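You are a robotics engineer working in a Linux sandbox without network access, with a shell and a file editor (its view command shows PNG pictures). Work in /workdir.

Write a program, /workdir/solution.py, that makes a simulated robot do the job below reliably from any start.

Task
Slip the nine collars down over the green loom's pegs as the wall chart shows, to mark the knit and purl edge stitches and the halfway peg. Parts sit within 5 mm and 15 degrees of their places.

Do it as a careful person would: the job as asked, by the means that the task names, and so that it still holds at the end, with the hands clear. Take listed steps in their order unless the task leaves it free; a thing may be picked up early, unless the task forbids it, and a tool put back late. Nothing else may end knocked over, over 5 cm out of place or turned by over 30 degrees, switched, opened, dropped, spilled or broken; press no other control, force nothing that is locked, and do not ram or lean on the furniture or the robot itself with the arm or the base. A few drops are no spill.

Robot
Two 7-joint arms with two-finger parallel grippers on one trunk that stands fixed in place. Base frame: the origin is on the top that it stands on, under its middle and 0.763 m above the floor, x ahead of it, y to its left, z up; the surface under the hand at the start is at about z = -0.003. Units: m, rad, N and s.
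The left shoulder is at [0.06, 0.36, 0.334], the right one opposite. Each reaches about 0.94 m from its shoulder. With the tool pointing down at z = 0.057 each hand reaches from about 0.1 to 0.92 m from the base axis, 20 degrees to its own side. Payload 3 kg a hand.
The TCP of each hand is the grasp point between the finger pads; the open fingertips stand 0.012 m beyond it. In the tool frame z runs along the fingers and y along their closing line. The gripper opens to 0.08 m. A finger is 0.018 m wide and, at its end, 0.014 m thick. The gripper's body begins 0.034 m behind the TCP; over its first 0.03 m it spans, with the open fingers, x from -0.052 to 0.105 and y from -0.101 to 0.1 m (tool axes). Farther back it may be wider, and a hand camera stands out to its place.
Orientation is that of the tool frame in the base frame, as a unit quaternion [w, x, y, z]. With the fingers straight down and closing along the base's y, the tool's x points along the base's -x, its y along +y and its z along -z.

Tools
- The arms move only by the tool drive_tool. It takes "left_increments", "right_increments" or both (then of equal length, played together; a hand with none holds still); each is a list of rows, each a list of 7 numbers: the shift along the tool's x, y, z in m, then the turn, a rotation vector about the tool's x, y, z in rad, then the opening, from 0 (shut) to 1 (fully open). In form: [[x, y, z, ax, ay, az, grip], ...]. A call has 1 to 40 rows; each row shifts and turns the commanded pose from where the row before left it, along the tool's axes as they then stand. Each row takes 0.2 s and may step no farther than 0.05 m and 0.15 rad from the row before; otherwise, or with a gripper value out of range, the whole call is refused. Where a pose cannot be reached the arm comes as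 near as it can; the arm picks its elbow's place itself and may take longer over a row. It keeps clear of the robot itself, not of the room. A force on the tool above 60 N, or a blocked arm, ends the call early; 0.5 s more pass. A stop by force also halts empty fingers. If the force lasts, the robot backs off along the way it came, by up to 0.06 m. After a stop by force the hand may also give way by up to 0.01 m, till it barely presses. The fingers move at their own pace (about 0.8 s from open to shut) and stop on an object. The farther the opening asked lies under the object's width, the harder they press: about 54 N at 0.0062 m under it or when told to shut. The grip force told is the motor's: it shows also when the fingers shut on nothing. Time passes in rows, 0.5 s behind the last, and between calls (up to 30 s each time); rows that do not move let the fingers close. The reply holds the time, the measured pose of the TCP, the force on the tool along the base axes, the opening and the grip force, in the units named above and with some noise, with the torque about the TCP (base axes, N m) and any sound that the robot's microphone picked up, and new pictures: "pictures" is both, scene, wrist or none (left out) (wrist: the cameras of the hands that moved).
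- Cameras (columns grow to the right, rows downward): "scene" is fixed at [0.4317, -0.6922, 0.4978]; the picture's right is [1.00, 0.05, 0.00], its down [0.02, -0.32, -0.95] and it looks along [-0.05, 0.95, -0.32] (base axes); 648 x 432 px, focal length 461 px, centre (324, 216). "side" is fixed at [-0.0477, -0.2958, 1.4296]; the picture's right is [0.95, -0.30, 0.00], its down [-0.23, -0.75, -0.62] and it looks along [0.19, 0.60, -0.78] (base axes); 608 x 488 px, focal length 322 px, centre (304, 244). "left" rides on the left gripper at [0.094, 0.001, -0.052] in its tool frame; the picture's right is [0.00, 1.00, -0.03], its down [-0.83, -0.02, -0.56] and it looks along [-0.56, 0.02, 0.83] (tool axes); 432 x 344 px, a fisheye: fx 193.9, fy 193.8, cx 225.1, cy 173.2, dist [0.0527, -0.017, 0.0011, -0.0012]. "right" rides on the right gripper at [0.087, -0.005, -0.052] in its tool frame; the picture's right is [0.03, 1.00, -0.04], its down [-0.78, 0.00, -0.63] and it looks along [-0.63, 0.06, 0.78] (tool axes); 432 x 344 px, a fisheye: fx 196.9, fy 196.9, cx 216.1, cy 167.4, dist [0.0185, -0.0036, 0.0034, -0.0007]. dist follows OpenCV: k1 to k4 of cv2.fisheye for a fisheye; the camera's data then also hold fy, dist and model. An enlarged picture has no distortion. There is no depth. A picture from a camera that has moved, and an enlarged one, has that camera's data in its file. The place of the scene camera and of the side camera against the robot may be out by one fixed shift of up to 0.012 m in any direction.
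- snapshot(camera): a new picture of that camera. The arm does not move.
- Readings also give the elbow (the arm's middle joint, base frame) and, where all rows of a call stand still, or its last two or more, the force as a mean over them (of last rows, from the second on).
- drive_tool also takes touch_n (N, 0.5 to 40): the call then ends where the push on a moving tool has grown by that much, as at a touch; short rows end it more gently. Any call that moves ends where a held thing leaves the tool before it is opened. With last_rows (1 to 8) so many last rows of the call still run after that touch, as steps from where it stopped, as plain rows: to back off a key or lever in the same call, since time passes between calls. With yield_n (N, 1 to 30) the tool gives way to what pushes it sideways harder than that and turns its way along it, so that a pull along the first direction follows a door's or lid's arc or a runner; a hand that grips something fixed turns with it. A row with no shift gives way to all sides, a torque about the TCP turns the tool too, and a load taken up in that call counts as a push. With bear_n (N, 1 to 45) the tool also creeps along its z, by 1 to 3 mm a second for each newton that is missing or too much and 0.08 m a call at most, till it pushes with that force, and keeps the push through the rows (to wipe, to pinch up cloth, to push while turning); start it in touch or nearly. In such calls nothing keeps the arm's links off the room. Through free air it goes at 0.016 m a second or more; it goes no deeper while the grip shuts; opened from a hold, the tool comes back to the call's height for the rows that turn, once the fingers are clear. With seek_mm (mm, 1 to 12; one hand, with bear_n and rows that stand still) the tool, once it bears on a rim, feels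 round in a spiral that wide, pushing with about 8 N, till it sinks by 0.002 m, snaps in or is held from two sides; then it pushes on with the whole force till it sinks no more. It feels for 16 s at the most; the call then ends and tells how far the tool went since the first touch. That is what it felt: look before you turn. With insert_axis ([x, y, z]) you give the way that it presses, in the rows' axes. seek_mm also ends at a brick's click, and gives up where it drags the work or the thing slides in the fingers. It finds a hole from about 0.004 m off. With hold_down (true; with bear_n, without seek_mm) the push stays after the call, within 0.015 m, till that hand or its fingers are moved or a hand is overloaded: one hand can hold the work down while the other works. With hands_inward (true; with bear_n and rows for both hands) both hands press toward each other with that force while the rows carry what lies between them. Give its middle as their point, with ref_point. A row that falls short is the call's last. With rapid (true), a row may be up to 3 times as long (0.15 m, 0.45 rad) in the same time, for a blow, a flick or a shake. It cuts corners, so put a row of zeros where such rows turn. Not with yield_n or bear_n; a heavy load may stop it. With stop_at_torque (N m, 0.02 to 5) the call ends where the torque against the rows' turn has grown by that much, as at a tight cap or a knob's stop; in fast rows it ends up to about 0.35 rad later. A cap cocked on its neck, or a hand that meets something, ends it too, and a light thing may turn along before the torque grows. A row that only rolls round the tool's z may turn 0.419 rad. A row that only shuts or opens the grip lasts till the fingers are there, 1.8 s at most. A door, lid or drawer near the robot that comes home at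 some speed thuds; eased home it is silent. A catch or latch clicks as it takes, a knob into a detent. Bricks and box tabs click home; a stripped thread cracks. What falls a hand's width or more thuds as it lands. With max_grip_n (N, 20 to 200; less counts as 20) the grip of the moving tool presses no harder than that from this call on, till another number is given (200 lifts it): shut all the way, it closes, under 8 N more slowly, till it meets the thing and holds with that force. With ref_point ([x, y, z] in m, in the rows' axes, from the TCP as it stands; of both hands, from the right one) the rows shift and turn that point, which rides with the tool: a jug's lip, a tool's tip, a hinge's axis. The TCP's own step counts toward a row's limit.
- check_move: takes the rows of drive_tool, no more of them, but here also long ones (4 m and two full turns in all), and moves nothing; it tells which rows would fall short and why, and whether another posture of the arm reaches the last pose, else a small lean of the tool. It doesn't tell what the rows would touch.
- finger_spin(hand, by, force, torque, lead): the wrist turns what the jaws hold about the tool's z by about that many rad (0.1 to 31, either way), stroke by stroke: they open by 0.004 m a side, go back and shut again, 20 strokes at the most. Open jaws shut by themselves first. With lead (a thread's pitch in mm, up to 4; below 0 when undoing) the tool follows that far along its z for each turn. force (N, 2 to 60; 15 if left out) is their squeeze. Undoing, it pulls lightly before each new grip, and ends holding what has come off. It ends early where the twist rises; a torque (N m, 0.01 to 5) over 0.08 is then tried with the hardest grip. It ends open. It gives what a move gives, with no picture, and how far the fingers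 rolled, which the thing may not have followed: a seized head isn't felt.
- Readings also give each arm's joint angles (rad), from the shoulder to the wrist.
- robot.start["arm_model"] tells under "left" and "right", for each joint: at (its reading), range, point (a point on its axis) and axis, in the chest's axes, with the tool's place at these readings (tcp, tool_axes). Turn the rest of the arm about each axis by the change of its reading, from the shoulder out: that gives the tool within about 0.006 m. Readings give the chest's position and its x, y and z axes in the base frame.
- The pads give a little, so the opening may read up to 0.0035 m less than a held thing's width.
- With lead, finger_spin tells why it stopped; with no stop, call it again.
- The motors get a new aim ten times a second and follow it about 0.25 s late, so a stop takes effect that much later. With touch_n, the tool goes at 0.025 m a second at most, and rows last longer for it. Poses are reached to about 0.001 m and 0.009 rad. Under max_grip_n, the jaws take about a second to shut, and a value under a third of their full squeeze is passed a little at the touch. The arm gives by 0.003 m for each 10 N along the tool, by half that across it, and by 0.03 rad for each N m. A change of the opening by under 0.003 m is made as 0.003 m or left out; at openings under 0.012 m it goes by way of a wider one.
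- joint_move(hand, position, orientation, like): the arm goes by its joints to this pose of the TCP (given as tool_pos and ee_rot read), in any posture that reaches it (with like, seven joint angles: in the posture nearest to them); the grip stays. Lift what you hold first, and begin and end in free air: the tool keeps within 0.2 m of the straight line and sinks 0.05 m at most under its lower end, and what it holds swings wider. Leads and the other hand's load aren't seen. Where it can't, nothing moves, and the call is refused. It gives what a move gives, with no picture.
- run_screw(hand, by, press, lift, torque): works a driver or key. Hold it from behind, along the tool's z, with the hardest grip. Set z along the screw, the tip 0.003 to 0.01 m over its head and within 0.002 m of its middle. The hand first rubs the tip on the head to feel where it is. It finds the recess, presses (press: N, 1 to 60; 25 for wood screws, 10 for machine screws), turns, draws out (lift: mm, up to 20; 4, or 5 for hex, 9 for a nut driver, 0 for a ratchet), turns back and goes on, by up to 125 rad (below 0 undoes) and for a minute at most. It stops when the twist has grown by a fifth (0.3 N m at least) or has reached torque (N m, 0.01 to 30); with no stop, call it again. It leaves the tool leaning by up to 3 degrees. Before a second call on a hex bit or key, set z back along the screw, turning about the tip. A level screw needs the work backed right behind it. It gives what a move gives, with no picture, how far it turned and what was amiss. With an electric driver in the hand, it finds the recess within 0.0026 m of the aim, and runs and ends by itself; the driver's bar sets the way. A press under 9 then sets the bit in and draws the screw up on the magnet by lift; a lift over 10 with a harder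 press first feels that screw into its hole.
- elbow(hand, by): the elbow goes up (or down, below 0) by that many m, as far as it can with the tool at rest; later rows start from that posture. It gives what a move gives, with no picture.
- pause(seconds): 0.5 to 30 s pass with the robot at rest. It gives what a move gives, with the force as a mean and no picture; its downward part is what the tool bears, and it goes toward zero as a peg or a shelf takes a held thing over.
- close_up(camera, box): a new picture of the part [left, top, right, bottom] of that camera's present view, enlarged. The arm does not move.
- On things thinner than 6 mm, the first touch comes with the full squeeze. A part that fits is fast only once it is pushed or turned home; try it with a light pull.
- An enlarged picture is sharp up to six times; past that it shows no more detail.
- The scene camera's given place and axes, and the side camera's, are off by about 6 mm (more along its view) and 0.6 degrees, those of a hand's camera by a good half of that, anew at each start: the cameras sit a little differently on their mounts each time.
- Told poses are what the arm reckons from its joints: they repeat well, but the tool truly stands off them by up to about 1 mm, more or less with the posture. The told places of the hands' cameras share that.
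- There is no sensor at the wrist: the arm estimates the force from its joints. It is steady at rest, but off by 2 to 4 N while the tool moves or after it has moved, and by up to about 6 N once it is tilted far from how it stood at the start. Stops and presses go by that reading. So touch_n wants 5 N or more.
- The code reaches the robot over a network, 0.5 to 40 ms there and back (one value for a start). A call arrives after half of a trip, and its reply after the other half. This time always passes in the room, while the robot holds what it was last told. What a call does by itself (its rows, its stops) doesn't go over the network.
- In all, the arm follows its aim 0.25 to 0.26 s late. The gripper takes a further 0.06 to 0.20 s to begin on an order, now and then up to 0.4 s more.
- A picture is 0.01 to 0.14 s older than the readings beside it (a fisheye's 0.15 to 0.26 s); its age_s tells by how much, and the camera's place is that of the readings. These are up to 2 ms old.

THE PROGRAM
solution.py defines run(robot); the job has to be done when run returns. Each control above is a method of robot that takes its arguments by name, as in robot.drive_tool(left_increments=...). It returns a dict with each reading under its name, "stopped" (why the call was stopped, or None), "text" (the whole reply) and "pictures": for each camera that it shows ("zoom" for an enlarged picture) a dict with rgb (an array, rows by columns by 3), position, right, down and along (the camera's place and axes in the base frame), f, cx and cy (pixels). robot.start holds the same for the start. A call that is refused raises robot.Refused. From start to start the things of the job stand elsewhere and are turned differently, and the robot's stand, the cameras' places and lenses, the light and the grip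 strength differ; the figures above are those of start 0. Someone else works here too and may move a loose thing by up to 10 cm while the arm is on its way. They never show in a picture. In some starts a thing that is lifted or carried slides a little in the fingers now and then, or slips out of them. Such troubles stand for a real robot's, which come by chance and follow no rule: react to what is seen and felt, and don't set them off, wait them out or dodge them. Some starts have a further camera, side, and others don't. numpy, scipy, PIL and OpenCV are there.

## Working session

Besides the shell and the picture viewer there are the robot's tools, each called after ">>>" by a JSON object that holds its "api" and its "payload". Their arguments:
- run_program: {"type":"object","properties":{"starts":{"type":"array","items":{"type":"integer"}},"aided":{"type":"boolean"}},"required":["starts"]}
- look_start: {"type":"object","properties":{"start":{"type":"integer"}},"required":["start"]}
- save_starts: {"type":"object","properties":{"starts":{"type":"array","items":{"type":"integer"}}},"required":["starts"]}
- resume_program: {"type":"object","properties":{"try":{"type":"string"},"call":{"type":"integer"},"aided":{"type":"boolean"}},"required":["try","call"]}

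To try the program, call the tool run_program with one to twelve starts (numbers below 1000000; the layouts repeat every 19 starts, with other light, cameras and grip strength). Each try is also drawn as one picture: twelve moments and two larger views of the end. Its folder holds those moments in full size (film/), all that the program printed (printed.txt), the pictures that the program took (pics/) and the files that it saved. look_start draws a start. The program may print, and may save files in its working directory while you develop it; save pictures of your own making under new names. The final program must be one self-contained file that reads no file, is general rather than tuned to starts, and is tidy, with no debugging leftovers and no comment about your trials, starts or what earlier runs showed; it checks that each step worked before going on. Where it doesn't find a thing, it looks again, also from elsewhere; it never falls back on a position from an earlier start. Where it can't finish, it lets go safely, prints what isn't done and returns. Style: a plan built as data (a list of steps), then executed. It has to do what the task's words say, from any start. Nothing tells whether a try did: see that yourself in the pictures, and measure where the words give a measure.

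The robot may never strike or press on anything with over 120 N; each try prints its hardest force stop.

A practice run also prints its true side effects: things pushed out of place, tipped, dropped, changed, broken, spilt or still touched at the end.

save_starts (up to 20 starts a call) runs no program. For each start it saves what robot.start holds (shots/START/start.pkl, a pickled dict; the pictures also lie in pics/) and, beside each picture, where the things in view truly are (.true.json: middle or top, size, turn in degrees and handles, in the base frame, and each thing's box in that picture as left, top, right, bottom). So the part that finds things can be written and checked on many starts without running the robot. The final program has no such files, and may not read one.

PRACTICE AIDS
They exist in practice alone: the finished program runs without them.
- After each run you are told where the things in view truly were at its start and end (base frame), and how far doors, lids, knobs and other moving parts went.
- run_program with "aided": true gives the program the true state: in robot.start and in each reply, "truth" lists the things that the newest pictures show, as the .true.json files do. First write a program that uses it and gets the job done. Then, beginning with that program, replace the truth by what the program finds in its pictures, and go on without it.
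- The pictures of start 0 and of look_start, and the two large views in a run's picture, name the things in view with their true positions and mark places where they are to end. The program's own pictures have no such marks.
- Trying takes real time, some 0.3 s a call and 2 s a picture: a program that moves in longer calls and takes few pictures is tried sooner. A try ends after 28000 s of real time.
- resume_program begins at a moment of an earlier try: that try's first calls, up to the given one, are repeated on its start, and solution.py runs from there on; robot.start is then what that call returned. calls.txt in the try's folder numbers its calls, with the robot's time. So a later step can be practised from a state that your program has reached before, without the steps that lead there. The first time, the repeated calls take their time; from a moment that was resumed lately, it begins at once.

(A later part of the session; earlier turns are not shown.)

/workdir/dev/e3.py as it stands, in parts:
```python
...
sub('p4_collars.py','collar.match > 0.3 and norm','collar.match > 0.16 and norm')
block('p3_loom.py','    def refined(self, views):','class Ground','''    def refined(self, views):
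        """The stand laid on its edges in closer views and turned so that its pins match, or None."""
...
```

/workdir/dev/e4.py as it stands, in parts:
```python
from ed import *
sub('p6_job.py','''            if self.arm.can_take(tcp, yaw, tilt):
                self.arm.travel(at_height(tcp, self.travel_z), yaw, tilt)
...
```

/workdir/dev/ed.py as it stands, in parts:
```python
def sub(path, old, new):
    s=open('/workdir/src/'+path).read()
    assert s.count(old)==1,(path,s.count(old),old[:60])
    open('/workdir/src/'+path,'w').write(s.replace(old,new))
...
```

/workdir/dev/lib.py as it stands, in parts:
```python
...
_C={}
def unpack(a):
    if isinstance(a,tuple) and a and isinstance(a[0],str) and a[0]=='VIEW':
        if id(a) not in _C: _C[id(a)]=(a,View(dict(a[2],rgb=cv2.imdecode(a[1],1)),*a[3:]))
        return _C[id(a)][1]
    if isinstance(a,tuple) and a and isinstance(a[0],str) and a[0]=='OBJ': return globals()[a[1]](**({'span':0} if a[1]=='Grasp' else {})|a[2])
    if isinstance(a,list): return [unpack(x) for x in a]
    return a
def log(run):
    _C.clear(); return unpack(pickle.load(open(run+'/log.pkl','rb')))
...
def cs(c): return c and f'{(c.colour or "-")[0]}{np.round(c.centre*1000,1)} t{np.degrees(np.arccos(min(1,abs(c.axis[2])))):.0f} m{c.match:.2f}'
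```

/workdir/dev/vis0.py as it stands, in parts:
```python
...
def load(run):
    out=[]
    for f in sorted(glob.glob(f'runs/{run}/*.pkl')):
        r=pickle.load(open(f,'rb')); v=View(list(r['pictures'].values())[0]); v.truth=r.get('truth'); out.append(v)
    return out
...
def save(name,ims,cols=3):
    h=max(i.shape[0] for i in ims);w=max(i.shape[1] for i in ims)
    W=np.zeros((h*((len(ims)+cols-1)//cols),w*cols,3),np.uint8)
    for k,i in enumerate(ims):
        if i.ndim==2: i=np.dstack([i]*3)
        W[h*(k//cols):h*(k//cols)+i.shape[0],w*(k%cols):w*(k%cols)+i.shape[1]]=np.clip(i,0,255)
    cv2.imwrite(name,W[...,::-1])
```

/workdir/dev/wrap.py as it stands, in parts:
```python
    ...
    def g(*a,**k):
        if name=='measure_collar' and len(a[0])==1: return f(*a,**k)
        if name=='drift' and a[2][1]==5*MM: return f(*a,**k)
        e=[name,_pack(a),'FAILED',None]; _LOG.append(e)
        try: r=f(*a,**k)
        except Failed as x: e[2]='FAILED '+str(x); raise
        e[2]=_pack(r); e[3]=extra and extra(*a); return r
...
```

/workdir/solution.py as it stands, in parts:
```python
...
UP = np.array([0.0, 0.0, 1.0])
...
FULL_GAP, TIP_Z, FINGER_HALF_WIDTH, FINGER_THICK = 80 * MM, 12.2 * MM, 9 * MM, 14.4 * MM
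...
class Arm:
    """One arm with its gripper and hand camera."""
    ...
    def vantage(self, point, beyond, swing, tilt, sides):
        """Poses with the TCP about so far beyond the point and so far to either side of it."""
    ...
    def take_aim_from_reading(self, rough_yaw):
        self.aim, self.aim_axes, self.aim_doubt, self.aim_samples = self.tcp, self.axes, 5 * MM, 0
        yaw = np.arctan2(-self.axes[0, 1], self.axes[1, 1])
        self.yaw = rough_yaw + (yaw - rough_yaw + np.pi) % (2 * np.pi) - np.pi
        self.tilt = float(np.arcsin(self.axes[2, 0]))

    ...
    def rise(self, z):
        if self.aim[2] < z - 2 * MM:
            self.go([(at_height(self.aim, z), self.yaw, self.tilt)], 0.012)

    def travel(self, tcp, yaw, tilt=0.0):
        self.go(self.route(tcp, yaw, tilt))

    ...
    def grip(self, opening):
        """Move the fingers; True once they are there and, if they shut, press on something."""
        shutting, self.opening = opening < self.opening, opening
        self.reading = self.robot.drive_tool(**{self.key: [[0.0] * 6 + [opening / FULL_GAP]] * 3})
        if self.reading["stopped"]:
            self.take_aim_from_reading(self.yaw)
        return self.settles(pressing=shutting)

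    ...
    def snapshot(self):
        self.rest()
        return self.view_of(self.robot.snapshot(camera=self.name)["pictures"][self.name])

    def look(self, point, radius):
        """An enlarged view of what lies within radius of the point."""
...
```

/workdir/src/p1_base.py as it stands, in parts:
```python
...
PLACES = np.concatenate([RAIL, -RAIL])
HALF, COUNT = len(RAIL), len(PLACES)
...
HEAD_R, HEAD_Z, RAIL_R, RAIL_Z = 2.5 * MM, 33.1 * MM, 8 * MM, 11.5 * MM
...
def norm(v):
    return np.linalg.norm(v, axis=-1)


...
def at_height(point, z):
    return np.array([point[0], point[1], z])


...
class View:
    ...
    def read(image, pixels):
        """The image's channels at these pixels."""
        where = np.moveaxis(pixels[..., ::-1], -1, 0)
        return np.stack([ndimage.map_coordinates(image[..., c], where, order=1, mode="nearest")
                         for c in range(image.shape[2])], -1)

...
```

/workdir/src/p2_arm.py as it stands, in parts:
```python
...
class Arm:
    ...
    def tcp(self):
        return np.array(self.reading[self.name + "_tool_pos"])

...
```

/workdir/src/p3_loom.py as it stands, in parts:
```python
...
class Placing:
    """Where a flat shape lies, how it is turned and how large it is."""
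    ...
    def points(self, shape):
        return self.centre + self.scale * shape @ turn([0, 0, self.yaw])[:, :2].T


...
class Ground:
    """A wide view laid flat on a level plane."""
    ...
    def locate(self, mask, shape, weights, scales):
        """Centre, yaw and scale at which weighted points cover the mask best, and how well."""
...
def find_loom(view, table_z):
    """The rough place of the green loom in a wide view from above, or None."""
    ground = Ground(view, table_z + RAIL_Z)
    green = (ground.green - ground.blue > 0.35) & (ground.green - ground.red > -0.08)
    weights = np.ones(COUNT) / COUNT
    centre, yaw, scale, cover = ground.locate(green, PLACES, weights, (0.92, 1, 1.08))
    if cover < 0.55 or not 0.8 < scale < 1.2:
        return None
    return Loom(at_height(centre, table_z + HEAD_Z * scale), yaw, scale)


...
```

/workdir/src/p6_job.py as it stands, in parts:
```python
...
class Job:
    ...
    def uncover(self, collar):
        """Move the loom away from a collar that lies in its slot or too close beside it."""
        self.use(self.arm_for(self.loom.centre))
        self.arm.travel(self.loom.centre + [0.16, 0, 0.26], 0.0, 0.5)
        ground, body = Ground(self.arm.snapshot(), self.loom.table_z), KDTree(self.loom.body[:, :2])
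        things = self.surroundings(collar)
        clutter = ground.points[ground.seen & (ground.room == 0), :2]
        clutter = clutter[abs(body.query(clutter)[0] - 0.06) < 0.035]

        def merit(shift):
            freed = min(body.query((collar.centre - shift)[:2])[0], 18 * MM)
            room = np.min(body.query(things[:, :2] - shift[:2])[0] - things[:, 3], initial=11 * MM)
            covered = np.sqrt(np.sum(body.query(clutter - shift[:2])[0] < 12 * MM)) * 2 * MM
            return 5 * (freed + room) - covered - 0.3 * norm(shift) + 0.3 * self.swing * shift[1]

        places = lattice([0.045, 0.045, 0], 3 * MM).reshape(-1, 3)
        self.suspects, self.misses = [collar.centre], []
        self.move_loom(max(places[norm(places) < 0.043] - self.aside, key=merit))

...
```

```bash
cd /workdir/dev && cat lib.py | head -40; cd /workdir; cat > /tmp/a.py <<'EOF'
import sys; sys.path.insert(0,'/workdir/dev')
from lib import *
np.set_printoptions(precision=3,suppress=True,linewidth=200)
L=log('runs/043_start7')
for i,(n,a,r,x) in enumerate(L):
    if n=='stop': print(i,a[0],a[1],a[2],'\n',a[3][:900] if i in (260,262,297) or i<300 else '')
for i in range(236,262):
    n,a,r,x=L[i]
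    print(i,n,[ (c.colour,c.centre.round(3),round(c.match,2)) for c in r] if n=='find_collars' else (r if n in('grasp_for','measure_collar') else ''))
EOF
python3 /tmp/a.py | cut -c1-700
```

```text
import glob,pickle,sys,time
for _f in sorted(glob.glob('/workdir/src/p*.py')): exec(compile(open(_f).read(),_f,'exec'))
from vis0 import save
np.set_printoptions(precision=2,suppress=True,linewidth=170)
def datas():
    out={}
    for f in sorted(glob.glob('/workdir/runs/*/data.pkl')): out[int(f.split('start')[1].split('/')[0])]=f
    for s in sorted(out): yield s,pickle.load(open(out[s],'rb'))
def views(D,k): return [View(*a) for a in D[k]]
def draw(v,pts,im=None,col=(255,0,0)):
    im=v.rgb.copy() if im is None else im
    for u in np.rint(v.project(pts)).astype(int):
        if 0<=u[0]<im.shape[1] and 0<=u[1]<im.shape[0]: im[u[1],u[0]]=col
    return im
_C={}
def unpack(a):
    if isinstance(a,tuple) and a and isinstance(a[0],str) and a[0]=='VIEW':
        if id(a) not in _C: _C[id(a)]=(a,View(dict(a[2],rgb=cv2.imdecode(a[1],1)),*a[3:]))
        return _C[id(a)][1]
    if isinstance(a,tuple) and a and isinstance(a[0],str) and a[0]=='OBJ': return globals()[a[1]](**({'span':0} if a[1]=='Grasp' else {})|a[2])
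    if isinstance(a,list): return [unpack(x) for x in a]
    return a
def log(run):
    _C.clear(); return unpack(pickle.load(open(run+'/log.pkl','rb')))
def br(v): return np.clip(255*(v.rgb/255.)**.6*1.1,0,255).astype(np.uint8)
def dr(v,p,im,col=(0,255,255)):
    for u in v.project(p): cv2.circle(im,tuple(int(round(a)) for a in u),1,col,-1)
    return im
def cs(c): return c and f'{(c.colour or "-")[0]}{np.round(c.centre*1000,1)} t{np.degrees(np.arccos(min(1,abs(c.axis[2])))):.0f} m{c.match:.2f}'
260 right (array([0.513, 0.187, 0.288]), 0.0, 0.5) [0.473 0.262 0.201] 
 time_s: 494.4
left_tool_pos: [0.36, 0.6296, 0.4512]
left_ee_rot: [0.0, -0.389, 0.921, 0.001]
left_ft_force: [-0.3, 0.0, 1.3]
left_wrist_torque: [-0.19, 0.05, -0.08]
left_finger_gap: 0.08
left_gripper_force: 0.1
left_joint angles: [-0.672, -0.496, -0.047, 2.26, -0.026, 1.375, 0.091]
left_elbow: [-0.003, 0.315, 0.651]
right_tool_pos: [0.4729, 0.2619, 0.2008]
right_ee_rot: [0.114, 0.786, -0.588, 0.152]
right_ft_force: [0.2, -1.3, -0.1]
right_wrist_torque: [0.09, -0.09, -0.19]
right_finger_gap: 0.0235
right_gripper_force: 0.1
right_joint angles: [0.89, 1.25, 0.677, 0.469, -0.881, 1.815, -0.702]
right_elbow: [0.221, -0.0789, 0.373]
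right hand out of reach, approached as far as the arm can: row 14 (row 14: the arm is stretched; short by 0.007 m and 0.105 rad)
right joints allow a turn about the tool's z of: [2.793, -2.967]
chest position: [0.0, -0.0, 0.3339]
chest axes: [[1.0, 0.0, 0.0], [0.0,
262 right (array([0.43, 0.17, 0.33]), 0.0, 0.5) [0.469 0.255 0.207] 
 time_s: 495.4
left_tool_pos: [0.3602, 0.6295, 0.4512]
left_ee_rot: [0.0, -0.389, 0.921, 0.001]
left_ft_force: [-0.4, 0.0, 1.3]
left_wrist_torque: [-0.19, 0.03, -0.08]
left_finger_gap: 0.08
left_gripper_force: 0.0
left_joint angles: [-0.672, -0.496, -0.047, 2.26, -0.026, 1.375, 0.091]
left_elbow: [-0.003, 0.315, 0.651]
right_tool_pos: [0.4687, 0.2548, 0.2073]
right_ee_rot: [0.124, 0.754, -0.627, 0.149]
right_ft_force: [0.1, -0.5, 0.3]
right_wrist_torque: [0.16, 0.01, -0.03]
right_finger_gap: 0.08
right_gripper_force: 0.2
right_joint angles: [0.908, 1.253, 0.644, 0.428, -0.831, 1.862, -0.623]
right_elbow: [0.2189, -0.0771, 0.3701]
right hand out of reach, approached as far as the arm can: row 2 (row 2: the arm is stretched; short by 0.009 m and 0.105 rad)
right joints allow a turn about the tool's z of: [2.793, -2.967]
chest position: [0.0, -0.0, 0.3339]
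chest axes: [[1.0, 0.0, 0.0], [0.0,
297 right (array([0.513, 0.187, 0.289]), 0.0, 0.5) [0.473 0.262 0.201] 
 time_s: 696.4
left_tool_pos: [0.3605, 0.6304, 0.4498]
left_ee_rot: [0.0, -0.389, 0.921, -0.001]
left_ft_force: [1.6, 0.3, 1.6]
left_wrist_torque: [-0.28, 0.37, -0.03]
left_finger_gap: 0.08
left_gripper_force: 0.0
left_joint angles: [-0.693, -0.492, -0.033, 2.262, -0.014, 1.372, 0.082]
left_elbow: [-0.0008, 0.313, 0.6512]
right_tool_pos: [0.4726, 0.262, 0.2007]
right_ee_rot: [0.113, 0.784, -0.59, 0.155]
right_ft_force: [-1.3, -2.0, -0.2]
right_wrist_torque: [0.12, -0.1, -0.05]
right_finger_gap: 0.08
right_gripper_force: 0.0
right_joint angles: [0.88, 1.311, 0.894, 0.407, -1.1, 1.866, -0.695]
right_elbow: [0.214, -0.0728, 0.365]
right hand out of reach, approached as far as the arm can: row 14 (row 14: the arm is stretched; short by 0.007 m and 0.105 rad)
right joints allow a turn about the tool's z of: [2.793, -2.967]
chest position: [0.0, -0.0, 0.3339]
chest axes: [[1.0, 0.0, 0.0], [0.0,
328 right (array([0.514, 0.186, 0.288]), 0.0, 0.5) [0.486 0.21  0.233] 
 
433 right (array([0.513, 0.187, 0.288]), 0.0, 0.5) [0.49  0.227 0.224] 
 
467 right (array([0.513, 0.187, 0.289]), 0.0, 0.5) [0.473 0.261 0.2  ] 
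 
498 right (array([0.513, 0.187, 0.288]), 0.0, 0.5) [0.474 0.224 0.225] 
 
532 right (array([0.513, 0.187, 0.288]), 0.0, 0.5) [0.473 0.263 0.2  ] 
 
236 colour_on 
237 colour_on 
238 grasp_for None
239 measure_collar None
240 grasp_for None
241 find_collars [('orange', array([0.236, 0.069, 0.007]), 0.91), ('white', array([0.227, 0.095, 0.007]), 0.91), ('white', array([0.314, 0.067, 0.007]), 0.63), ('purple', array([0.309, 0.084, 0.007]), 0.59), ('white', array([0.308, 0.101, 0.007]), 0.57), ('purple', array([0.307, 0.119, 0.007]), 0.57), ('purple', array([0.318, 0.111, 0.007]), 0.42)]
242 find_collars [('orange', array([0.235, 0.074, 0.007]), 0.88), ('white', array([0.226, 0.101, 0.007]), 0.79), ('white', array([0.314, 0.072, 0.007]), 0.62), ('white', array([ 0.241, -0.095,  0.007]), 0.48), ('white', array([ 0.231, -0.098,  0.007]), 0.46), ('white', array([0.312, 0.091, 0.007]), 0.42)]
243 find_collars [('orange', array([0.233, 0.07 , 0.007]), 0.9), ('white', array([0.223, 0.097, 0.007]), 0.79), ('white', array([0.305, 0.102, 0.007]), 0.8), ('white', array([0.333, 0.117, 0.007]), 0.89), ('purple', array([0.304, 0.12 , 0.007]), 0.63), ('purple', array([0.334, 0.1  , 0.007]), 0.66), ('purple', array([0.307, 0.085, 0.007]), 0.76), ('white', array([0.311, 0.067, 0.007]), 0.4), ('purple', array([0.319, 0.11 , 0.007]), 0.64)]
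244 find_collars []
245 find_collars [('purple', array([0.306, 0.084, 0.007]), 0.53), ('white', array([0.332, 0.116, 0.007]), 0.58), ('purple', array([0.304, 0.118, 0.007]), 0.57), ('purple', array([0.332, 0.099, 0.007]), 0.58), ('white', array([0.303, 0.101, 0.007]), 0.53), ('white', array([0.31 , 0.067, 0.007]), 0.52), ('white', array([0.385, 0.175, 0.007]), 0.49), ('white', array([0.387, 0.244, 0.007]), 0.67)]
246 find_collars []
247 find_collars [('white', array([ 0.005, -0.048,  0.007]), 0.33)]
248 find_collars [('white', array([0.31 , 0.07 , 0.007]), 0.5), ('purple', array([0.306, 0.087, 0.007]), 0.69), ('white', array([0.303, 0.105, 0.007]), 0.5)]
249 find_collars [('white', array([0.235, 0.299, 0.007]), 0.38)]
250 find_collars [('white', array([ 0.241, -0.204,  0.007]), 0.6), ('purple', array([ 0.278, -0.201,  0.007]), 0.57), ('white', array([ 0.363, -0.201,  0.007]), 0.71), ('white', array([ 0.35 , -0.224,  0.007]), 0.67), ('white', array([ 0.235, -0.227,  0.007]), 0.69), ('white', array([ 0.257, -0.203,  0.007]), 0.57), ('white', array([ 0.358, -0.223,  0.007]), 0.63), ('purple', array([ 0.3  , -0.222,  0.007]), 0.66), ('white', array([ 0.332, -0.223,  0.007]), 0.67), ('white', array([ 0.244, -0.226,  0.007]), 0.64), ('white', array([ 0.233, -0.205,  0.007]), 0.58), ('purple', array([ 0.308, -0.222,  0.007]), 0.63), ('white', array([ 0.267, -0.202,  0.007]), 0.54), ('purple', array([ 0.306, -0.2
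251 find_collars [('white', array([0.27 , 0.238, 0.007]), 0.7), ('white', array([0.37 , 0.282, 0.007]), 0.48), ('white', array([0.386, 0.248, 0.007]), 0.33)]
252 find_collars [('purple', array([ 0.382, -0.221,  0.007]), 0.62), ('purple', array([ 0.388, -0.199,  0.007]), 0.63), ('white', array([ 0.489, -0.154,  0.007]), 0.4), ('purple', array([ 0.39 , -0.221,  0.007]), 0.56), ('purple', array([ 0.415, -0.216,  0.007]), 0.63), ('white', array([ 0.339, -0.201,  0.007]), 0.58), ('white', array([ 0.36 , -0.201,  0.007]), 0.5), ('purple', array([ 0.404, -0.197,  0.007]), 0.61), ('white', array([ 0.347, -0.201,  0.007]), 0.52), ('purple', array([ 0.412, -0.194,  0.007]), 0.71), ('purple', array([ 0.407, -0.218,  0.007]), 0.6), ('purple', array([ 0.374, -0.222,  0.007]), 0.51), ('purple', array([ 0.379, -0.2  ,  0.007]), 0.64), ('purple', array([ 0.392, 
253 park 
254 find_collars []
255 park 
256 find_collars [('white', array([0.046, 0.28 , 0.007]), 0.57), ('white', array([0.02 , 0.299, 0.007]), 0.46), ('white', array([0.032, 0.326, 0.007]), 0.43), ('white', array([-0.031,  0.32 ,  0.007]), 0.37), ('white', array([-0.018,  0.314,  0.007]), 0.4)]
257 find_collars []
258 find_collars []
259 grasp_for None
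260 stop 
261 survey 
```

```bash
cd /workdir; python3 dev/brief.py runs/043_start3 runs/043_start12 | cut -c1-220; cat dev/cl.py dev/v1.py
```

```text
== runs/043_start3 (224, 269)
0 survey 
24 p (196,-170,0) mer4.0 lo0.2,1 g9.8:10.1/3 mh-.1,.0,.97 >1 mh-.3,.0,.94 dr0.1 lo0.3,-0/6N STOP  the held thing left the  4:0.4 
57 w (248,-60,12) mer4.0 lo0.1,0 g9.8:10.2/4 mh-.6,.0,.96 >2 mh-.6,.0,.80 dr0.2 lo0.2,0/7N  2:0.6 2:0.4 
86 p (191,-15,1) mer2.7 lo0.7,1 g9.8:10.3/3 mh.0,.0,.99 lo0.2,0/4N DROP [348.14 -73.3 ] >3 [F] mh-4.7,.5,.47 DOWN0.0 lo0.3,-0 
99 survey 
123 p (218,-28,12) mer4.0 lo0.6,0 g9.8:10.4/3 mh.0,.0,.93 >3 mh.0,.1,.90 dr0.4 lo0.4,-0/5N  5:0.4 
167 w (186,-56,0) mer3.8 lo0.6,-1 g9.8:10.3/3 mh.0,.0,.95 >4 mh-.1,.0,.83 dr0.2 lo0.4,1/4N   
195 p (258,-91,12) mer2.8 lo0.3,-1 g9.8:9.9/3 mh.8,.0,.96 >134 mh.7,.1,.95 dr0.3 lo0.5,0/4N   loom1.4 
228 w (188,-108,1) mer2.8 lo0.4,-0 g9.8:10.2/5 mh.2,.1,.84 >135 mh.4,.1,.75 dr0.8 lo0.0,-1/8N  0:0.4 loom1.4 
275 MOVE [27. 24.  0.] lo0.2,-0 g25.8:30.6/27! lo0.5,0/27N lo0.4,0/28N 
290 survey [F] 
292 survey [F] 
294 survey 
311 pL (346,-71,2) mer3.3 lo0.4,0 g9.8:10.2/2 DOWN0.84 lo0.5,-1/3N 
334 survey 
361 w (208,-122,13) mer3.4 lo0.1,1 g9.8:9.8/3 mh.2,.0,.99 >137 mh.2,.0,.95 dr0.2 lo0.3,0/5N  4:0.5 
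390 o (220,-52,12) mer2.6 lo0.4,-0 g9.8:10.2/3 mh.2,.0,.94 >69 mh.0,.0,.91 dr0.7 lo0.5,-0/4N STOP  the held thing left the  4:0.6 
407 MOVE [-27.36 -23.62  -0.  ] lo0.5,1 g25.8:30.9/31! lo0.5,0/30N lo0.3,0/31N 
437 pL (252,7,1) mer-2.8 lo0.4,-0 g9.8:10.4/3 DOWN0.84 lo0.8,-0/2N 
466 MOVE [-41.64   0.23   0.  ] lo0.5,1 g25.8:30.8/31! lo0.6,1/30N lo0.2,0/31N 
481 survey 
513 MOVE [41.94 17.87  0.  ] lo0.6,-0 g25.7:30.7/27! lo0.5,0/27N lo0.4,0/27N 
528 survey (none546) 
564 MOVE [-38.48 -26.88   0.  ] lo0.3,1 g25.8:31.0/34! lo0.2,1/35N lo0.2,1/35N 
579 survey 
611 MOVE [12.11 42.19  0.  ] lo0.6,-1 g25.8:30.6/28! lo0.7,0/28N lo0.4,0/28N 
== runs/043_start12 (229, 81)
0 survey 
24 p (248,-120,15) mer4.0 lo0.6,-0 g10.3:10.1/2 mh.5,.0,.99 >1 mh.5,.1,.94 dr0.3 lo0.4,-0/2N   
56 w (197,18,15) mer4.0 lo0.3,0 g10.3:10.4/1 mh.3,.0,.96 >2 mh.3,.0,.87 dr0.0 lo0.3,-0/4N  2:0.4 4:0.6 
85 p (209,-121,15) mer4.0 lo0.4,-1 g10.3:10.3/3 mh.3,.0,.98 lo0.3,0/3N DROP [309.05 -14.47] >3 [F] mh.6,-.4,.22 DOWN0.0 lo0.2,1 
98 survey 
122 p (208,-89,14) mer3.9 lo0.3,-0 g10.3:10.1/2 mh-.1,.0,.96 >3 mh-.1,.0,.95 dr0.4 lo0.7,0/8N   loom1.2 
152 w (235,-8,15) mer4.0 lo0.5,1 g10.3:10.5/2 mh.2,.0,.87 >4 mh.4,.1,.87 dr0.2 lo0.6,0/6N  4:0.4 
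180 p (234,-77,15) mer2.6 lo0.4,-0 g10.3:10.4/1 mh-.1,.0,.95 >134 mh-.3,.0,.96 dr0.3 lo0.5,1/3N  1:0.5 
209 w (247,-36,14) mer2.9 lo0.5,1 g10.3:10.3/2 mh-1.2,.0,.98 >135 mh-1.3,.0,.95 dr0.4 lo0.6,-0/5N  3:0.4 
260 MOVE [33. 15.  0.] lo0.2,-0 g26.9:31.9/36! lo0.8,1/36N lo0.6,-0/37N 
275 survey 
288 pL (308,-16,4) mer3.7 lo0.5,-1 g10.3:10.3/2 DOWN0.84 lo0.3,1/2N 
300 pL (209,101,3) mer3.6 lo0.2,1 g10.3:10.5/0 DOWN0.84 lo0.9,1/1N 
321 p (192,102,3) mer4.0 lo0.4,0 g10.3:10.5/1 mh-.3,.0,.99 >136 mh-.3,.1,.96 dr1.0 lo0.5,1/3N HANGS 1:0.8 lo0.6,7 STOP  the force on the tool c loom1.8 
353 w (198,-62,15) mer2.9 lo0.6,0 g10.3:10.1/3 mh.7,.0,.97 >137 mh1.0,.1,.84 dr0.6 lo0.2,0/10N  0:0.4 
382 o (171,-33,3) mer3.7 lo0.8,-1 g10.3:10.7/3 mh-.1,.0,.96 >69 mh-.3,.0,.98 dr0.2 lo0.4,1/8N  1:0.4 0:0.4 
398 MOVE [-31.82 -15.19  -0.  ] lo0.2,-1 g26.9:31.9/38! lo0.3,1/37N lo0.7,0/36N 
from lib import *
ims=[]
for arg in sys.argv[1:]:
    run,ids=arg.split(':'); L=log(glob.glob('runs/'+run.replace('s','_start'))[0])
    for i in map(int,ids.split(',')):
        while not(L[i][0]=='measure_collar' and L[i][2]): i-=1
        n,a,r,x=L[i]; print(run,i,cs(r),[round(r.blending(v),2) for v in a[0]])
        for v in a[0]:
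            u=v.project(r.centre).astype(int); im=dr(v,r.outline(v)[0][::3],br(v)); im=cv2.copyMakeBorder(im,130,130,130,130,0)[u[1]:u[1]+260,u[0]:u[0]+260].copy()
            cv2.putText(im,f'{run} {i}',(2,12),0,.45,(255,255,0)); ims.append(im)
save('v/a.png',ims,4)
from lib import *
L=log(sys.argv[1]); ims=[]
for i in map(int,sys.argv[2:]):
    n,a,r,x=L[i]
    if n=='find_collars':
        v=a[0]; im=br(v)
        for c in r:
            dr(v,c.outline(v)[0][::2],im); u=v.project(c.centre); cv2.putText(im,f'{c.colour[0]}{c.match:.2f}',(int(u[0])+14,int(u[1])),0,.45,(255,255,0))
            print(i,cs(c))
        ims.append(im)
    elif n=='measure_collar':
        print(i,a[1]*1000,cs(r))
        for v in a[0]:
            im=br(v); dr(v,a[1][None],im,(255,0,0))
            if r: dr(v,r.outline(v)[0][::2],im)
            ims.append(im)
    elif n in('measure_hold','down_hold'):
        v,h,gap=a; c=Collar(v.tcp+v.tool@h.centre+r[0],v.tool@[np.sin(r[1]),0,np.cos(r[1])],h.scale)
        ims.append(dr(v,c.outline(v)[0][::2],br(v)))
    elif n=='drift':
        v=a[0]; ims.append(dr(v,a[1][0]+r[0],br(v)))
    elif n=='measure_pegs':
        for v in a[0]:
            ims.append(dr(v,np.array(list(r.values())),br(v)))
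print([i.shape for i in ims])
save('v/a.png',[cv2.resize(i,(432,432)) for i in ims],3)
```

View /workdir/runs/043_start3/film.png

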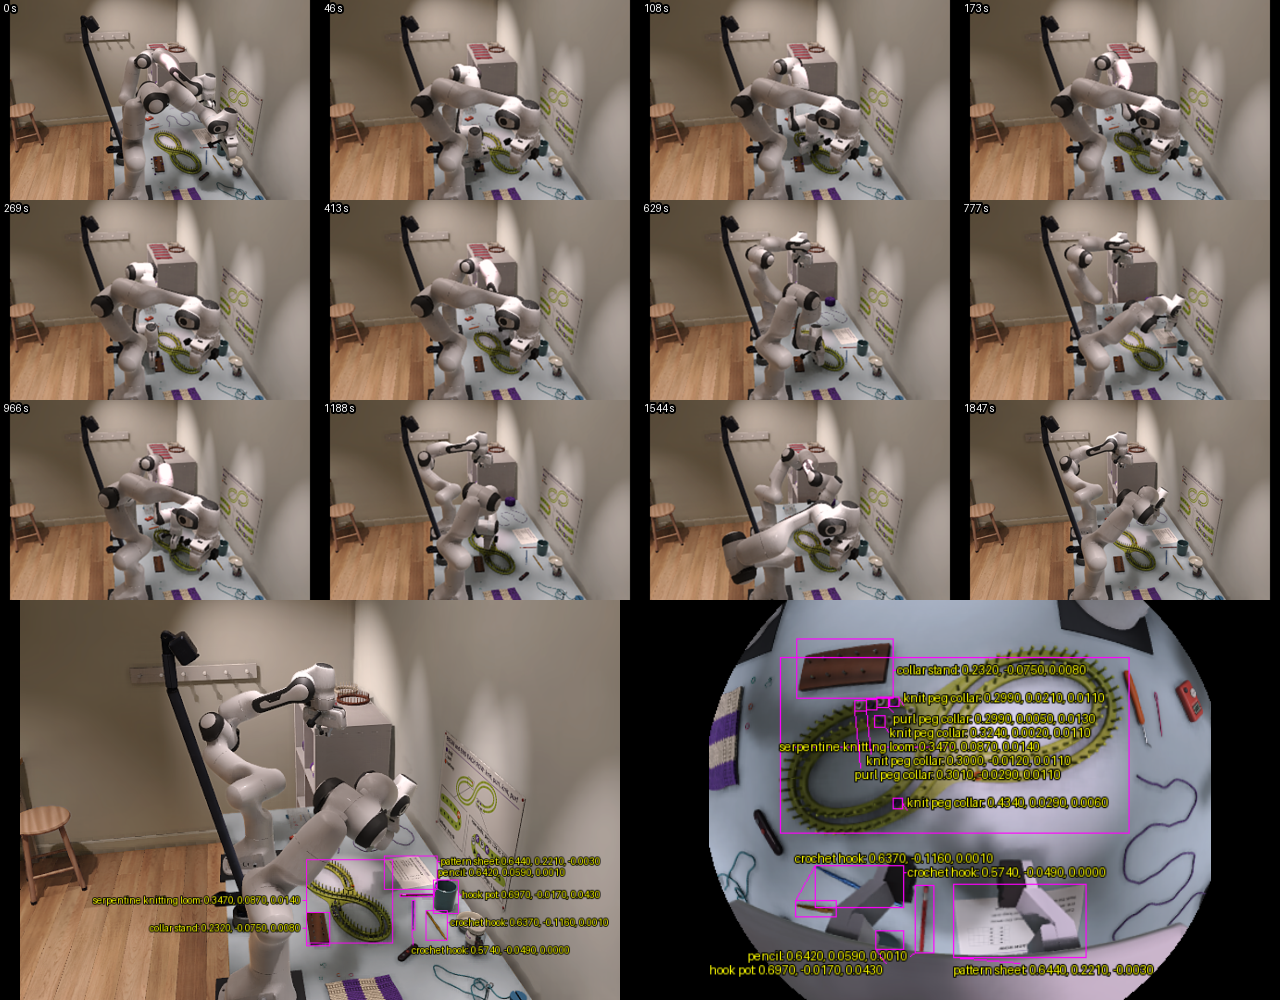

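```bash
cd /workdir; cat > /tmp/a.py <<'EOF'
import sys; sys.path.insert(0,'/workdir/dev')
from lib import *
np.set_printoptions(precision=3,suppress=True,linewidth=200)
L=log('runs/043_start3')
ims=[]
for i,(n,a,r,x) in enumerate(L):
    if n=='find_loom':
        v=a[0]; g=Ground(v,a[1]+RAIL_Z)
        green=(g.green-g.blue>0.35)&(g.green-g.red>-0.08)
        res=g.locate(green,PLACES,np.ones(COUNT)/COUNT,(0.92,1,1.08))
        print(i,v.tcp,res)
        if i in(1,291,293,295):
            ims.append(v.rgb); 
            pts=Placing(at_height(res[0],0),res[1],res[2]).points(PLACES)
            print(np.percentile(g.read(g.green-g.blue,pts),[5,25,50,75,95]),np.percentile(g.read(g.green-g.red,pts),[5,25,50,75,95]))
    if n=='set_down' : 
        j=i
        while L[j][0]!='lower': j+=1
        print('set_down',i,L[j][3][3:6])
    if n=='find_collars' and i>311:
        print(i,[cs(c) for c in r if c.colour=='purple' and c.centre[1]>-.25])
save('v/a.png',ims,2)
EOF
python3 /tmp/a.py | cut -c1-260 | head -50
```

```text
2 [0.39 0.1  0.28] (array([0.375, 0.052]), np.float64(-1.5252463498573092), np.float64(0.9341067942110747), np.float64(0.7247373597701924))
set_down 96 (array([ 0.405, -0.051,  0.012]), np.float64(-1.5708724402732932), 0.0)
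100 [ 0.359 -0.001  0.33 ] (array([0.375, 0.051]), np.float64(-1.524950699523516), np.float64(0.9381428472914299), np.float64(0.8110609488102838))
291 [0.43  0.169 0.331] (array([0.4  , 0.078]), np.float64(-1.5290965248152917), np.float64(0.9349739999050117), np.float64(0.5173042803980443))
[0.368 0.446 0.528 0.607 0.674] [-0.11  -0.091 -0.067  0.001  0.013]
293 [0.39  0.1   0.279] (array([0.4  , 0.077]), np.float64(-1.5331997674202889), np.float64(0.9361319810717434), np.float64(0.5361516644413965))
[0.051 0.519 0.58  0.635 0.672] [-0.1   -0.083 -0.062  0.003  0.016]
295 [0.361 0.    0.329] (array([0.4  , 0.075]), np.float64(-1.5317271497859053), np.float64(0.9336852636723714), np.float64(0.655931465978284))
[0.407 0.522 0.552 0.586 0.638] [-0.092 -0.079 -0.054  0.009  0.02 ]
set_down 315 (array([ 0.318, -0.135,  0.021]), np.float64(-0.6668715505389731), 0.84)
318 []
319 []
320 ['p[379.1  -8.5   6. ] t1 m0.78', 'p[352.   11.4   6.1] t7 m0.47', 'p[353.9 -23.2   6.1] t6 m0.33']
321 []
323 []
324 []
325 []
326 []
327 []
328 []
329 []
331 []
332 []
333 []
335 [0.43  0.171 0.33 ] (array([0.4  , 0.078]), np.float64(-1.5321101746324803), np.float64(0.9374242484382407), np.float64(0.5600465078135944))
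339 ['p[251.3   8.    6.2] t5 m0.47']
340 []
341 []
set_down 441 (array([0.238, 0.073, 0.021]), np.float64(-0.6677299374281844), 0.84)
444 []
445 ['p[329.  -48.1   6.2] t44 m0.38']
446 []
447 ['p[351.4 -33.3   6.2] t2 m0.71', 'p[324.6 -13.5   6.2] t7 m0.46']
448 []
449 ['p[325.9 -47.9   6.2] t8 m0.40', 'p[323.7 -13.5   6.2] t10 m0.45', 'p[350.4 -33.4   6.2] t11 m0.53']
450 []
451 []
452 []
453 []
454 []
455 []
456 []
457 []
459 []
460 ['p[461.8  -6.7   6.2] t87 m0.49']
464 []
482 [0.391 0.099 0.28 ] (array([0.332, 0.054]), np.float64(-1.5301426659742976), np.float64(0.9328794405055494), np.float64(0.7248290630555709))
486 ['p[313.1 -32.7   6.1] t7 m0.57', 'p[287.4 -46.8   6.1] t90 m0.58', 'p[286.3 -12.9   6.1] t1 m0.48']
487 []
488 ['p[420.4  -2.7   6.1] t6 m0.50']
```

View /workdir/v/a.png

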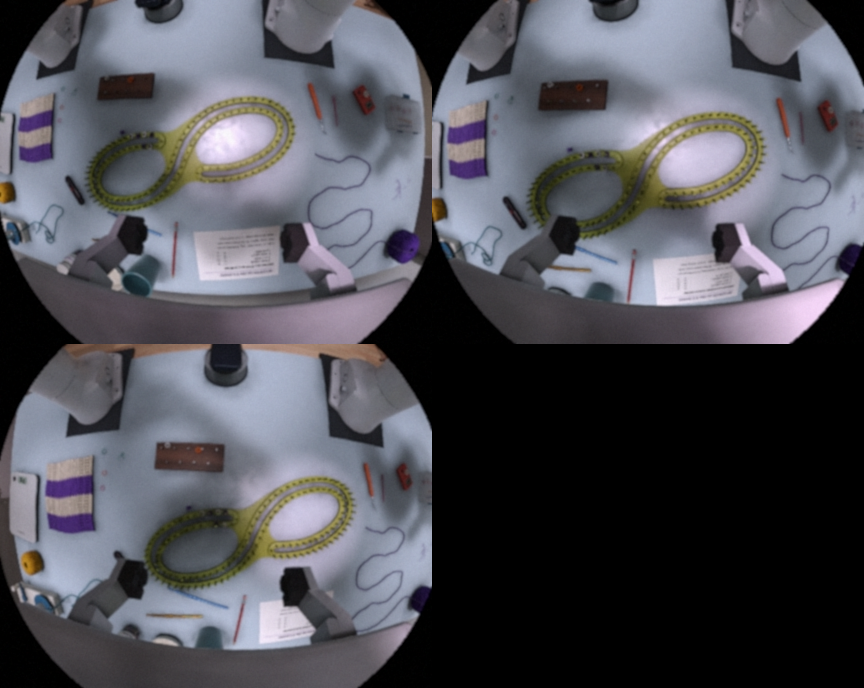

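```bash
cd /workdir; python3 dev/v1.py runs/043_start3 318 319 321 339 444 445; ls runs/043_start3/pics | wc -l; grep -n "" runs/043_start3/calls.txt | sed -n 1,3p
```

```text
318 w[358.9 -33.6   1.1] t14 m0.45
319 w[423.3 171.6   6.1] t77 m0.50
319 w[424.5 154.2   6.1] t76 m0.54
319 w[406.5 146.3   6. ] t87 m0.40
319 w[421.3 188.2   6.1] t75 m0.41
321 w[161.9  60.9   6. ] t83 m0.39
321 w[109.8 -41.4   6.1] t5 m0.47
339 o[219.2 -54.1   6.2] t4 m0.76
339 p[251.3   8.    6.2] t5 m0.47
445 w[328.2 -31.6   6.2] t3 m0.42
445 p[329.  -48.1   6.2] t44 m0.38
[(432, 432, 3), (432, 432, 3), (432, 432, 3), (432, 432, 3), (432, 432, 3), (432, 432, 3)]
564
1:1 3.7 s drive_tool
2:2 5.8 s drive_tool
3:3 6.6 s drive_tool
```

View /workdir/v/a.png

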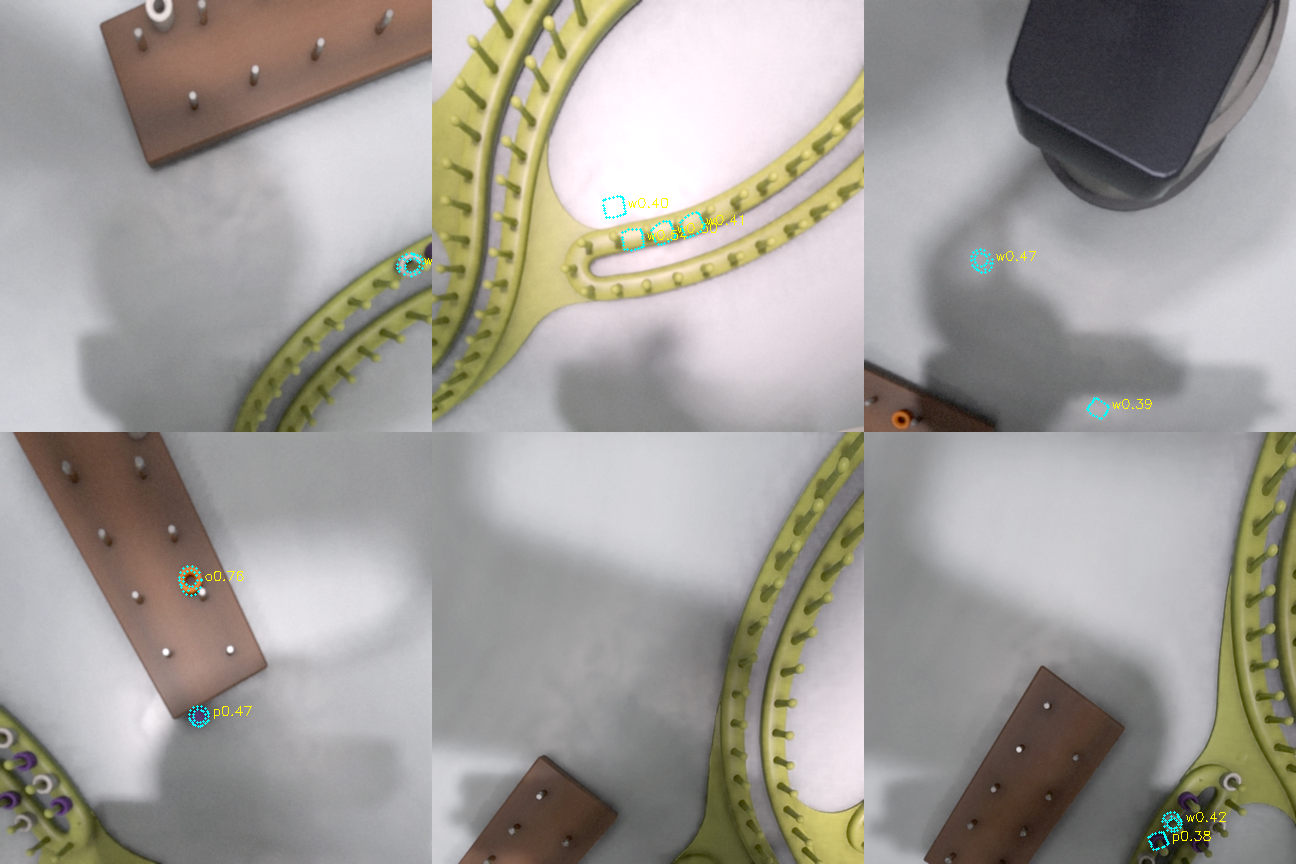

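```bash
cd /workdir; cat > /tmp/b.py <<'EOF'
import sys; sys.path.insert(0,'/workdir/dev')
from lib import *
out=[]
for f in sorted(glob.glob('runs/*/log.pkl')):
    try: L=pickle.load(open(f,'rb'))
    except Exception as e: continue
    for i,(n,a,r,x) in enumerate(L):
        if n=='find_loom': out.append((f.split('/')[1],i,a,r))
pickle.dump(out,open('/tmp/ov.pkl','wb')); print(len(out))
EOF
python3 /tmp/b.py; nproc; free -g | head -2
```

```text
312
2
               total        used        free      shared  buff/cache   available
Mem:               3           0           0           0           2           3
```

```bash
cd /workdir; cat > /tmp/c.py <<'EOF'
import sys; sys.path.insert(0,'/workdir/dev')
from lib import *
import lib
O=pickle.load(open('/tmp/ov.pkl','rb'))
seen=set(); rows=[]
for run,i,a,r in O:
    v=unpack(a)[0]; key=(run.split('_')[1],tuple(v.tcp.round(2)),round(v.picture['f'],1))
    if key in seen: continue
    seen.add(key)
    g=Ground(v,a[1]+RAIL_Z); gb=g.green-g.blue; gr=g.green-g.red
    res=[]
    for m in ((gb>0.35)&(gr>-0.08),(gb>0.3)&(gr>-0.33*gb)):
        res.append(g.locate(m,PLACES,np.ones(COUNT)/COUNT,(0.92,1,1.08)))
    pts=Placing(at_height(res[1][0],0),res[1][1],res[1][2]).points(PLACES)
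    p1=np.percentile(g.read(gb,pts),[15,50]); p2=np.percentile(g.read(gr,pts)/np.maximum(g.read(gb,pts),.1),[10,50])
    rows.append((res[0][3],res[1][3],norm(res[0][0]-res[1][0])*1000,abs(res[0][1]-res[1][1]),res[0][2]-res[1][2],*p1,*p2,(m&g.seen).sum()))
    if res[0][3]<.7 or res[1][3]<.72 or rows[-1][2]>1.5: print(key[0],np.array(rows[-1]),flush=True)
    lib._C.clear()
rows=np.array(rows); print(len(rows)); print(rows.min(0)); print(np.median(rows,0)); print(rows.max(0))
EOF
time python3 /tmp/c.py; python3 - <<'EOF'
import sys; sys.path.insert(0,'/workdir/dev')
from lib import *
L=log('/workdir/runs/043_start3')
for i in range(311,319): print(i,L[i][0],L[i][3] and L[i][3][:3])
EOF
```

```text
start39 [   0.63    0.88    0.27    0.      0.      0.49    0.56   -0.2    -0.08 5642.  ]
start39 [   0.65    0.92    0.43    0.     -0.      0.47    0.51   -0.2    -0.1  6110.  ]
90
[   0.63    0.85    0.01    0.     -0.      0.42    0.47   -0.22   -0.1  5045.  ]
[   0.9     0.94    0.24    0.      0.      0.56    0.61   -0.09    0.01 6784.5 ]
[   0.97    0.98    1.25    0.      0.01    0.68    0.76    0.03    0.12 8712.  ]
311 pick None
312 grasp_for None
313 lower (0.0153, 0.0, 630.3)
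314 grip (0.0102, 2.5, 637.3)
315 set_down None
316 lower (0.0103, 2.6, 647.9)
317 grip (0.0223, 0.0, 649.2)
318 find_collars None
real	4m1.162s
user	3m50.205s
sys	0m9.188s
```

```bash
cd /workdir; python3 - <<'EOF'
import sys; sys.path.insert(0,'/workdir/dev')
from ed import *
sub('p3_loom.py','''    green = (ground.green - ground.blue > 0.35) & (ground.green - ground.red > -0.08)
''','''    green = ground.green - ground.blue > np.maximum(0.3, 3 * (ground.red - ground.green))
''')
sub('p6_job.py','''        self.arm.travel(self.loom.centre + [0.16, 0, 0.26], 0.0, 0.5)
''','''        above = self.loom.centre + 0.24 * UP
        self.arm.travel(*self.arm.vantage(above, 0.12, self.swing, tilt=0.5, sides=[0])[0])
''')
EOF
grep -E " 6(4[5-9]|5[0-3])\.[0-9] s" runs/043_start3/calls.txt
cat src/p*.py > solution.py; cat >> solution.py <<'EOF'

def run(robot):
    arms=[Arm(robot,n) for n in ('left','right')]
    a=min(arms,key=lambda a:a.tcp[2]); a.take_aim_from_reading(a.yaw); a.opening=0.0223
    def pic(n):
        v=a.look(a.tcp,0.035); cv2.imwrite(f'p{n}.png',v.rgb[...,::-1])
    pic(0)
    a.rise(a.aim[2]+.004); pic(1)
    a.rise(a.aim[2]+.01); pic(2)
    a.rise(a.aim[2]+.02); pic(3)
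EOF
```

```text
526 646.7 s drive_tool
527 647.9 s pause
528 649.2 s drive_tool
529 650.3 s drive_tool
530 650.4 s check_move
531 652.1 s drive_tool
532 653.2 s pause
533 653.3 s close_up
```

>>> {"api": "resume_program", "payload": {"try": "043_start3", "call": 528}}

```text
start 3: the program crashed; ended at 649 s after 0 calls; force stops 0; side effects: collar is still touched; picture: runs/044_start3/film.png
truly, at the start (base frame, m): serpentine knitting loom middle [0.376, 0.052, 0.014], turned -87.0 degrees; bead jar lid middle [0.716, -0.247, 0.086], turned -111.0 degrees; bead jar middle [0.716, -0.247, 0.044], turned -111.0 degrees; leftover yarn middle [0.645, -0.415, 0.016]; lamp key middle [0.499, -0.239, 0.01], slid to -0.0 (shut 0.0, open 0.001); spot key middle [0.482, -0.253, 0.01], slid to -0.0 (shut 0.0, open 0.001); lamp remote middle [0.502, -0.235, 0.003], turned -141.0 degrees; pencil middle [0.642, 0.059, 0.001], turned -6.0 degrees; pattern sheet middle [0.644, 0.221, -0.003], its own corners [[0.559, 0.317, -0.003], [0.582, 0.108, -0.003], [0.729, 0.124, -0.003], [0.706, 0.333, -0.003]], 100% lying open; hook pot middle [0.697, -0.017, 0.043], turned -90.0 degrees; crochet hook middle [0.574, -0.049, 0.0], turned -107.0 degrees; winder spindle middle [0.689, -0.573, 0.077], turned to 0.0 degrees (shut 0.0, open 360.0); crochet hook middle [0.637, -0.116, 0.001], turned -83.0 degrees; notions dish middle [0.747, -0.139, 0.013], turned -87.0 degrees; knitted swatch middle [0.327, -0.424, 0.002], its own corners [[0.22, -0.334, 0.002], [0.229, -0.52, 0.003], [0.426, -0.511, 0.002], [0.417, -0.325, 0.002]], 100% lying open; yarn cake middle [0.546, -0.614, 0.024], turned 147.0 degrees
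truly, at the end (base frame, m): serpentine knitting loom middle [0.401, 0.077, 0.014], turned -88.0 degrees; knit peg collar middle [0.319, -0.128, 0.015], turned 85.0 degrees; purl peg collar middle [0.353, -0.006, 0.013], turned -57.0 degrees; knit peg collar middle [0.355, -0.023, 0.011], turned -96.0 degrees; purl peg collar middle [0.38, 0.008, 0.011], turned 90.0 degrees; knit peg collar middle [0.38, -0.009, 0.011], turned -92.0 degrees; purl peg collar middle [0.208, -0.123, 0.012], turned -48.0 degrees; knit peg collar middle [0.353, 0.01, 0.011], turned -84.0 degrees; purl peg collar middle [0.357, -0.04, 0.011], turned 54.0 degrees; halfway peg collar middle [0.22, -0.053, 0.012], turned 42.0 degrees; collar stand middle [0.232, -0.075, 0.008], turned -92.0 degrees; oval stitch marker middle [0.231, -0.249, -0.002], turned -91.0 degrees; coil stitch marker middle [0.221, -0.245, -0.002], turned -58.0 degrees; ring stitch marker middle [0.212, -0.302, -0.002], turned -54.0 degrees; spot key middle [0.482, -0.253, 0.01], slid to -0.0 (shut 0.0, open 0.001); lamp key middle [0.499, -0.239, 0.01], slid to -0.0 (shut 0.0, open 0.001)
truly, parts that move: lamp key slides from 0 (shut) to 1 (open) mm: -0 at the start, -0 to -0 on the way, -0 at the end; spot key slides from 0 (shut) to 1 (open) mm: -0 at the start, -0 to -0 on the way, -0 at the end; winder spindle turns from 0 (shut) to 360 (open) degrees: 0 at the start, 0 to 0 on the way, 0 at the end; notions box lid turns from 0 (shut) to 115 (open) degrees: -0 at the start, -0 to -0 on the way, -0 at the end
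Traceback (most recent call last):
  File "solution.py", line 1503, in run
    arms=[Arm(robot,n) for n in ('left','right')]
          ~~~^^^^^^^^^
  File "solution.py", line 275, in __init__
    self.lens = robot.start["pictures"][name]
                ~~~~~~~~~~~~~~~~~~~~~~~^^^^^^
KeyError: 'left'
```

```bash
cd /workdir; grep -n "np.maximum(0.3, 3" src/p3_loom.py; grep -n "above = self.loom.centre" src/p6_job.py
python3 - <<'EOF'
import pickle,glob
f=sorted(glob.glob('/workdir/shots/*/start.pkl'))[0]; s=pickle.load(open(f,'rb')); print(f,[ (n,s['arm_model'][n]['point'][0]) for n in ('left','right')])
EOF
cat > dev/res.py <<'EOF'


def _arm(robot, opening):
    pics={n:robot.snapshot(camera=n)['pictures'][n] for n in ('left','right')}
    robot.start['pictures']=pics
    robot.start.setdefault('arm_model',{n:{'point':[[0.06,s*0.36,0]]} for n,s in (('left',1),('right',-1))})
    a=min([Arm(robot,n) for n in ('left','right')],key=lambda a:a.tcp[2]); a.take_aim_from_reading(a.yaw); a.opening=opening
    return a
def _pic(a,n):
    v=a.look(a.tcp,0.035); cv2.imwrite(f'p{n}.png',v.rgb[...,::-1])
EOF
cat src/p*.py dev/res.py > solution.py; cat >> solution.py <<'EOF'
def run(robot):
    a=_arm(robot,0.0223)
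    _pic(a,0)
    robot.pause(seconds=3); _pic(a,1)
    g=a.opening/FULL_GAP
    robot.drive_tool(**{a.key:[[0,d,0,0,0,0,g] for d in (.002,-.004,.004,-.004,.002)]}); _pic(a,2)
    a.grip(a.opening+.01); _pic(a,3)
    a.grip(a.opening-.01); a.grip(a.opening+.01); _pic(a,4)
    a.rise(a.aim[2]+.02); _pic(a,5)
EOF
```

```text
157:    green = ground.green - ground.blue > np.maximum(0.3, 3 * (ground.red - ground.green))
435:        above = self.loom.centre + 0.24 * UP
/workdir/shots/0/start.pkl [('left', [0.06, 0.36, 0.0]), ('right', [0.06, -0.36, 0.0])]
```

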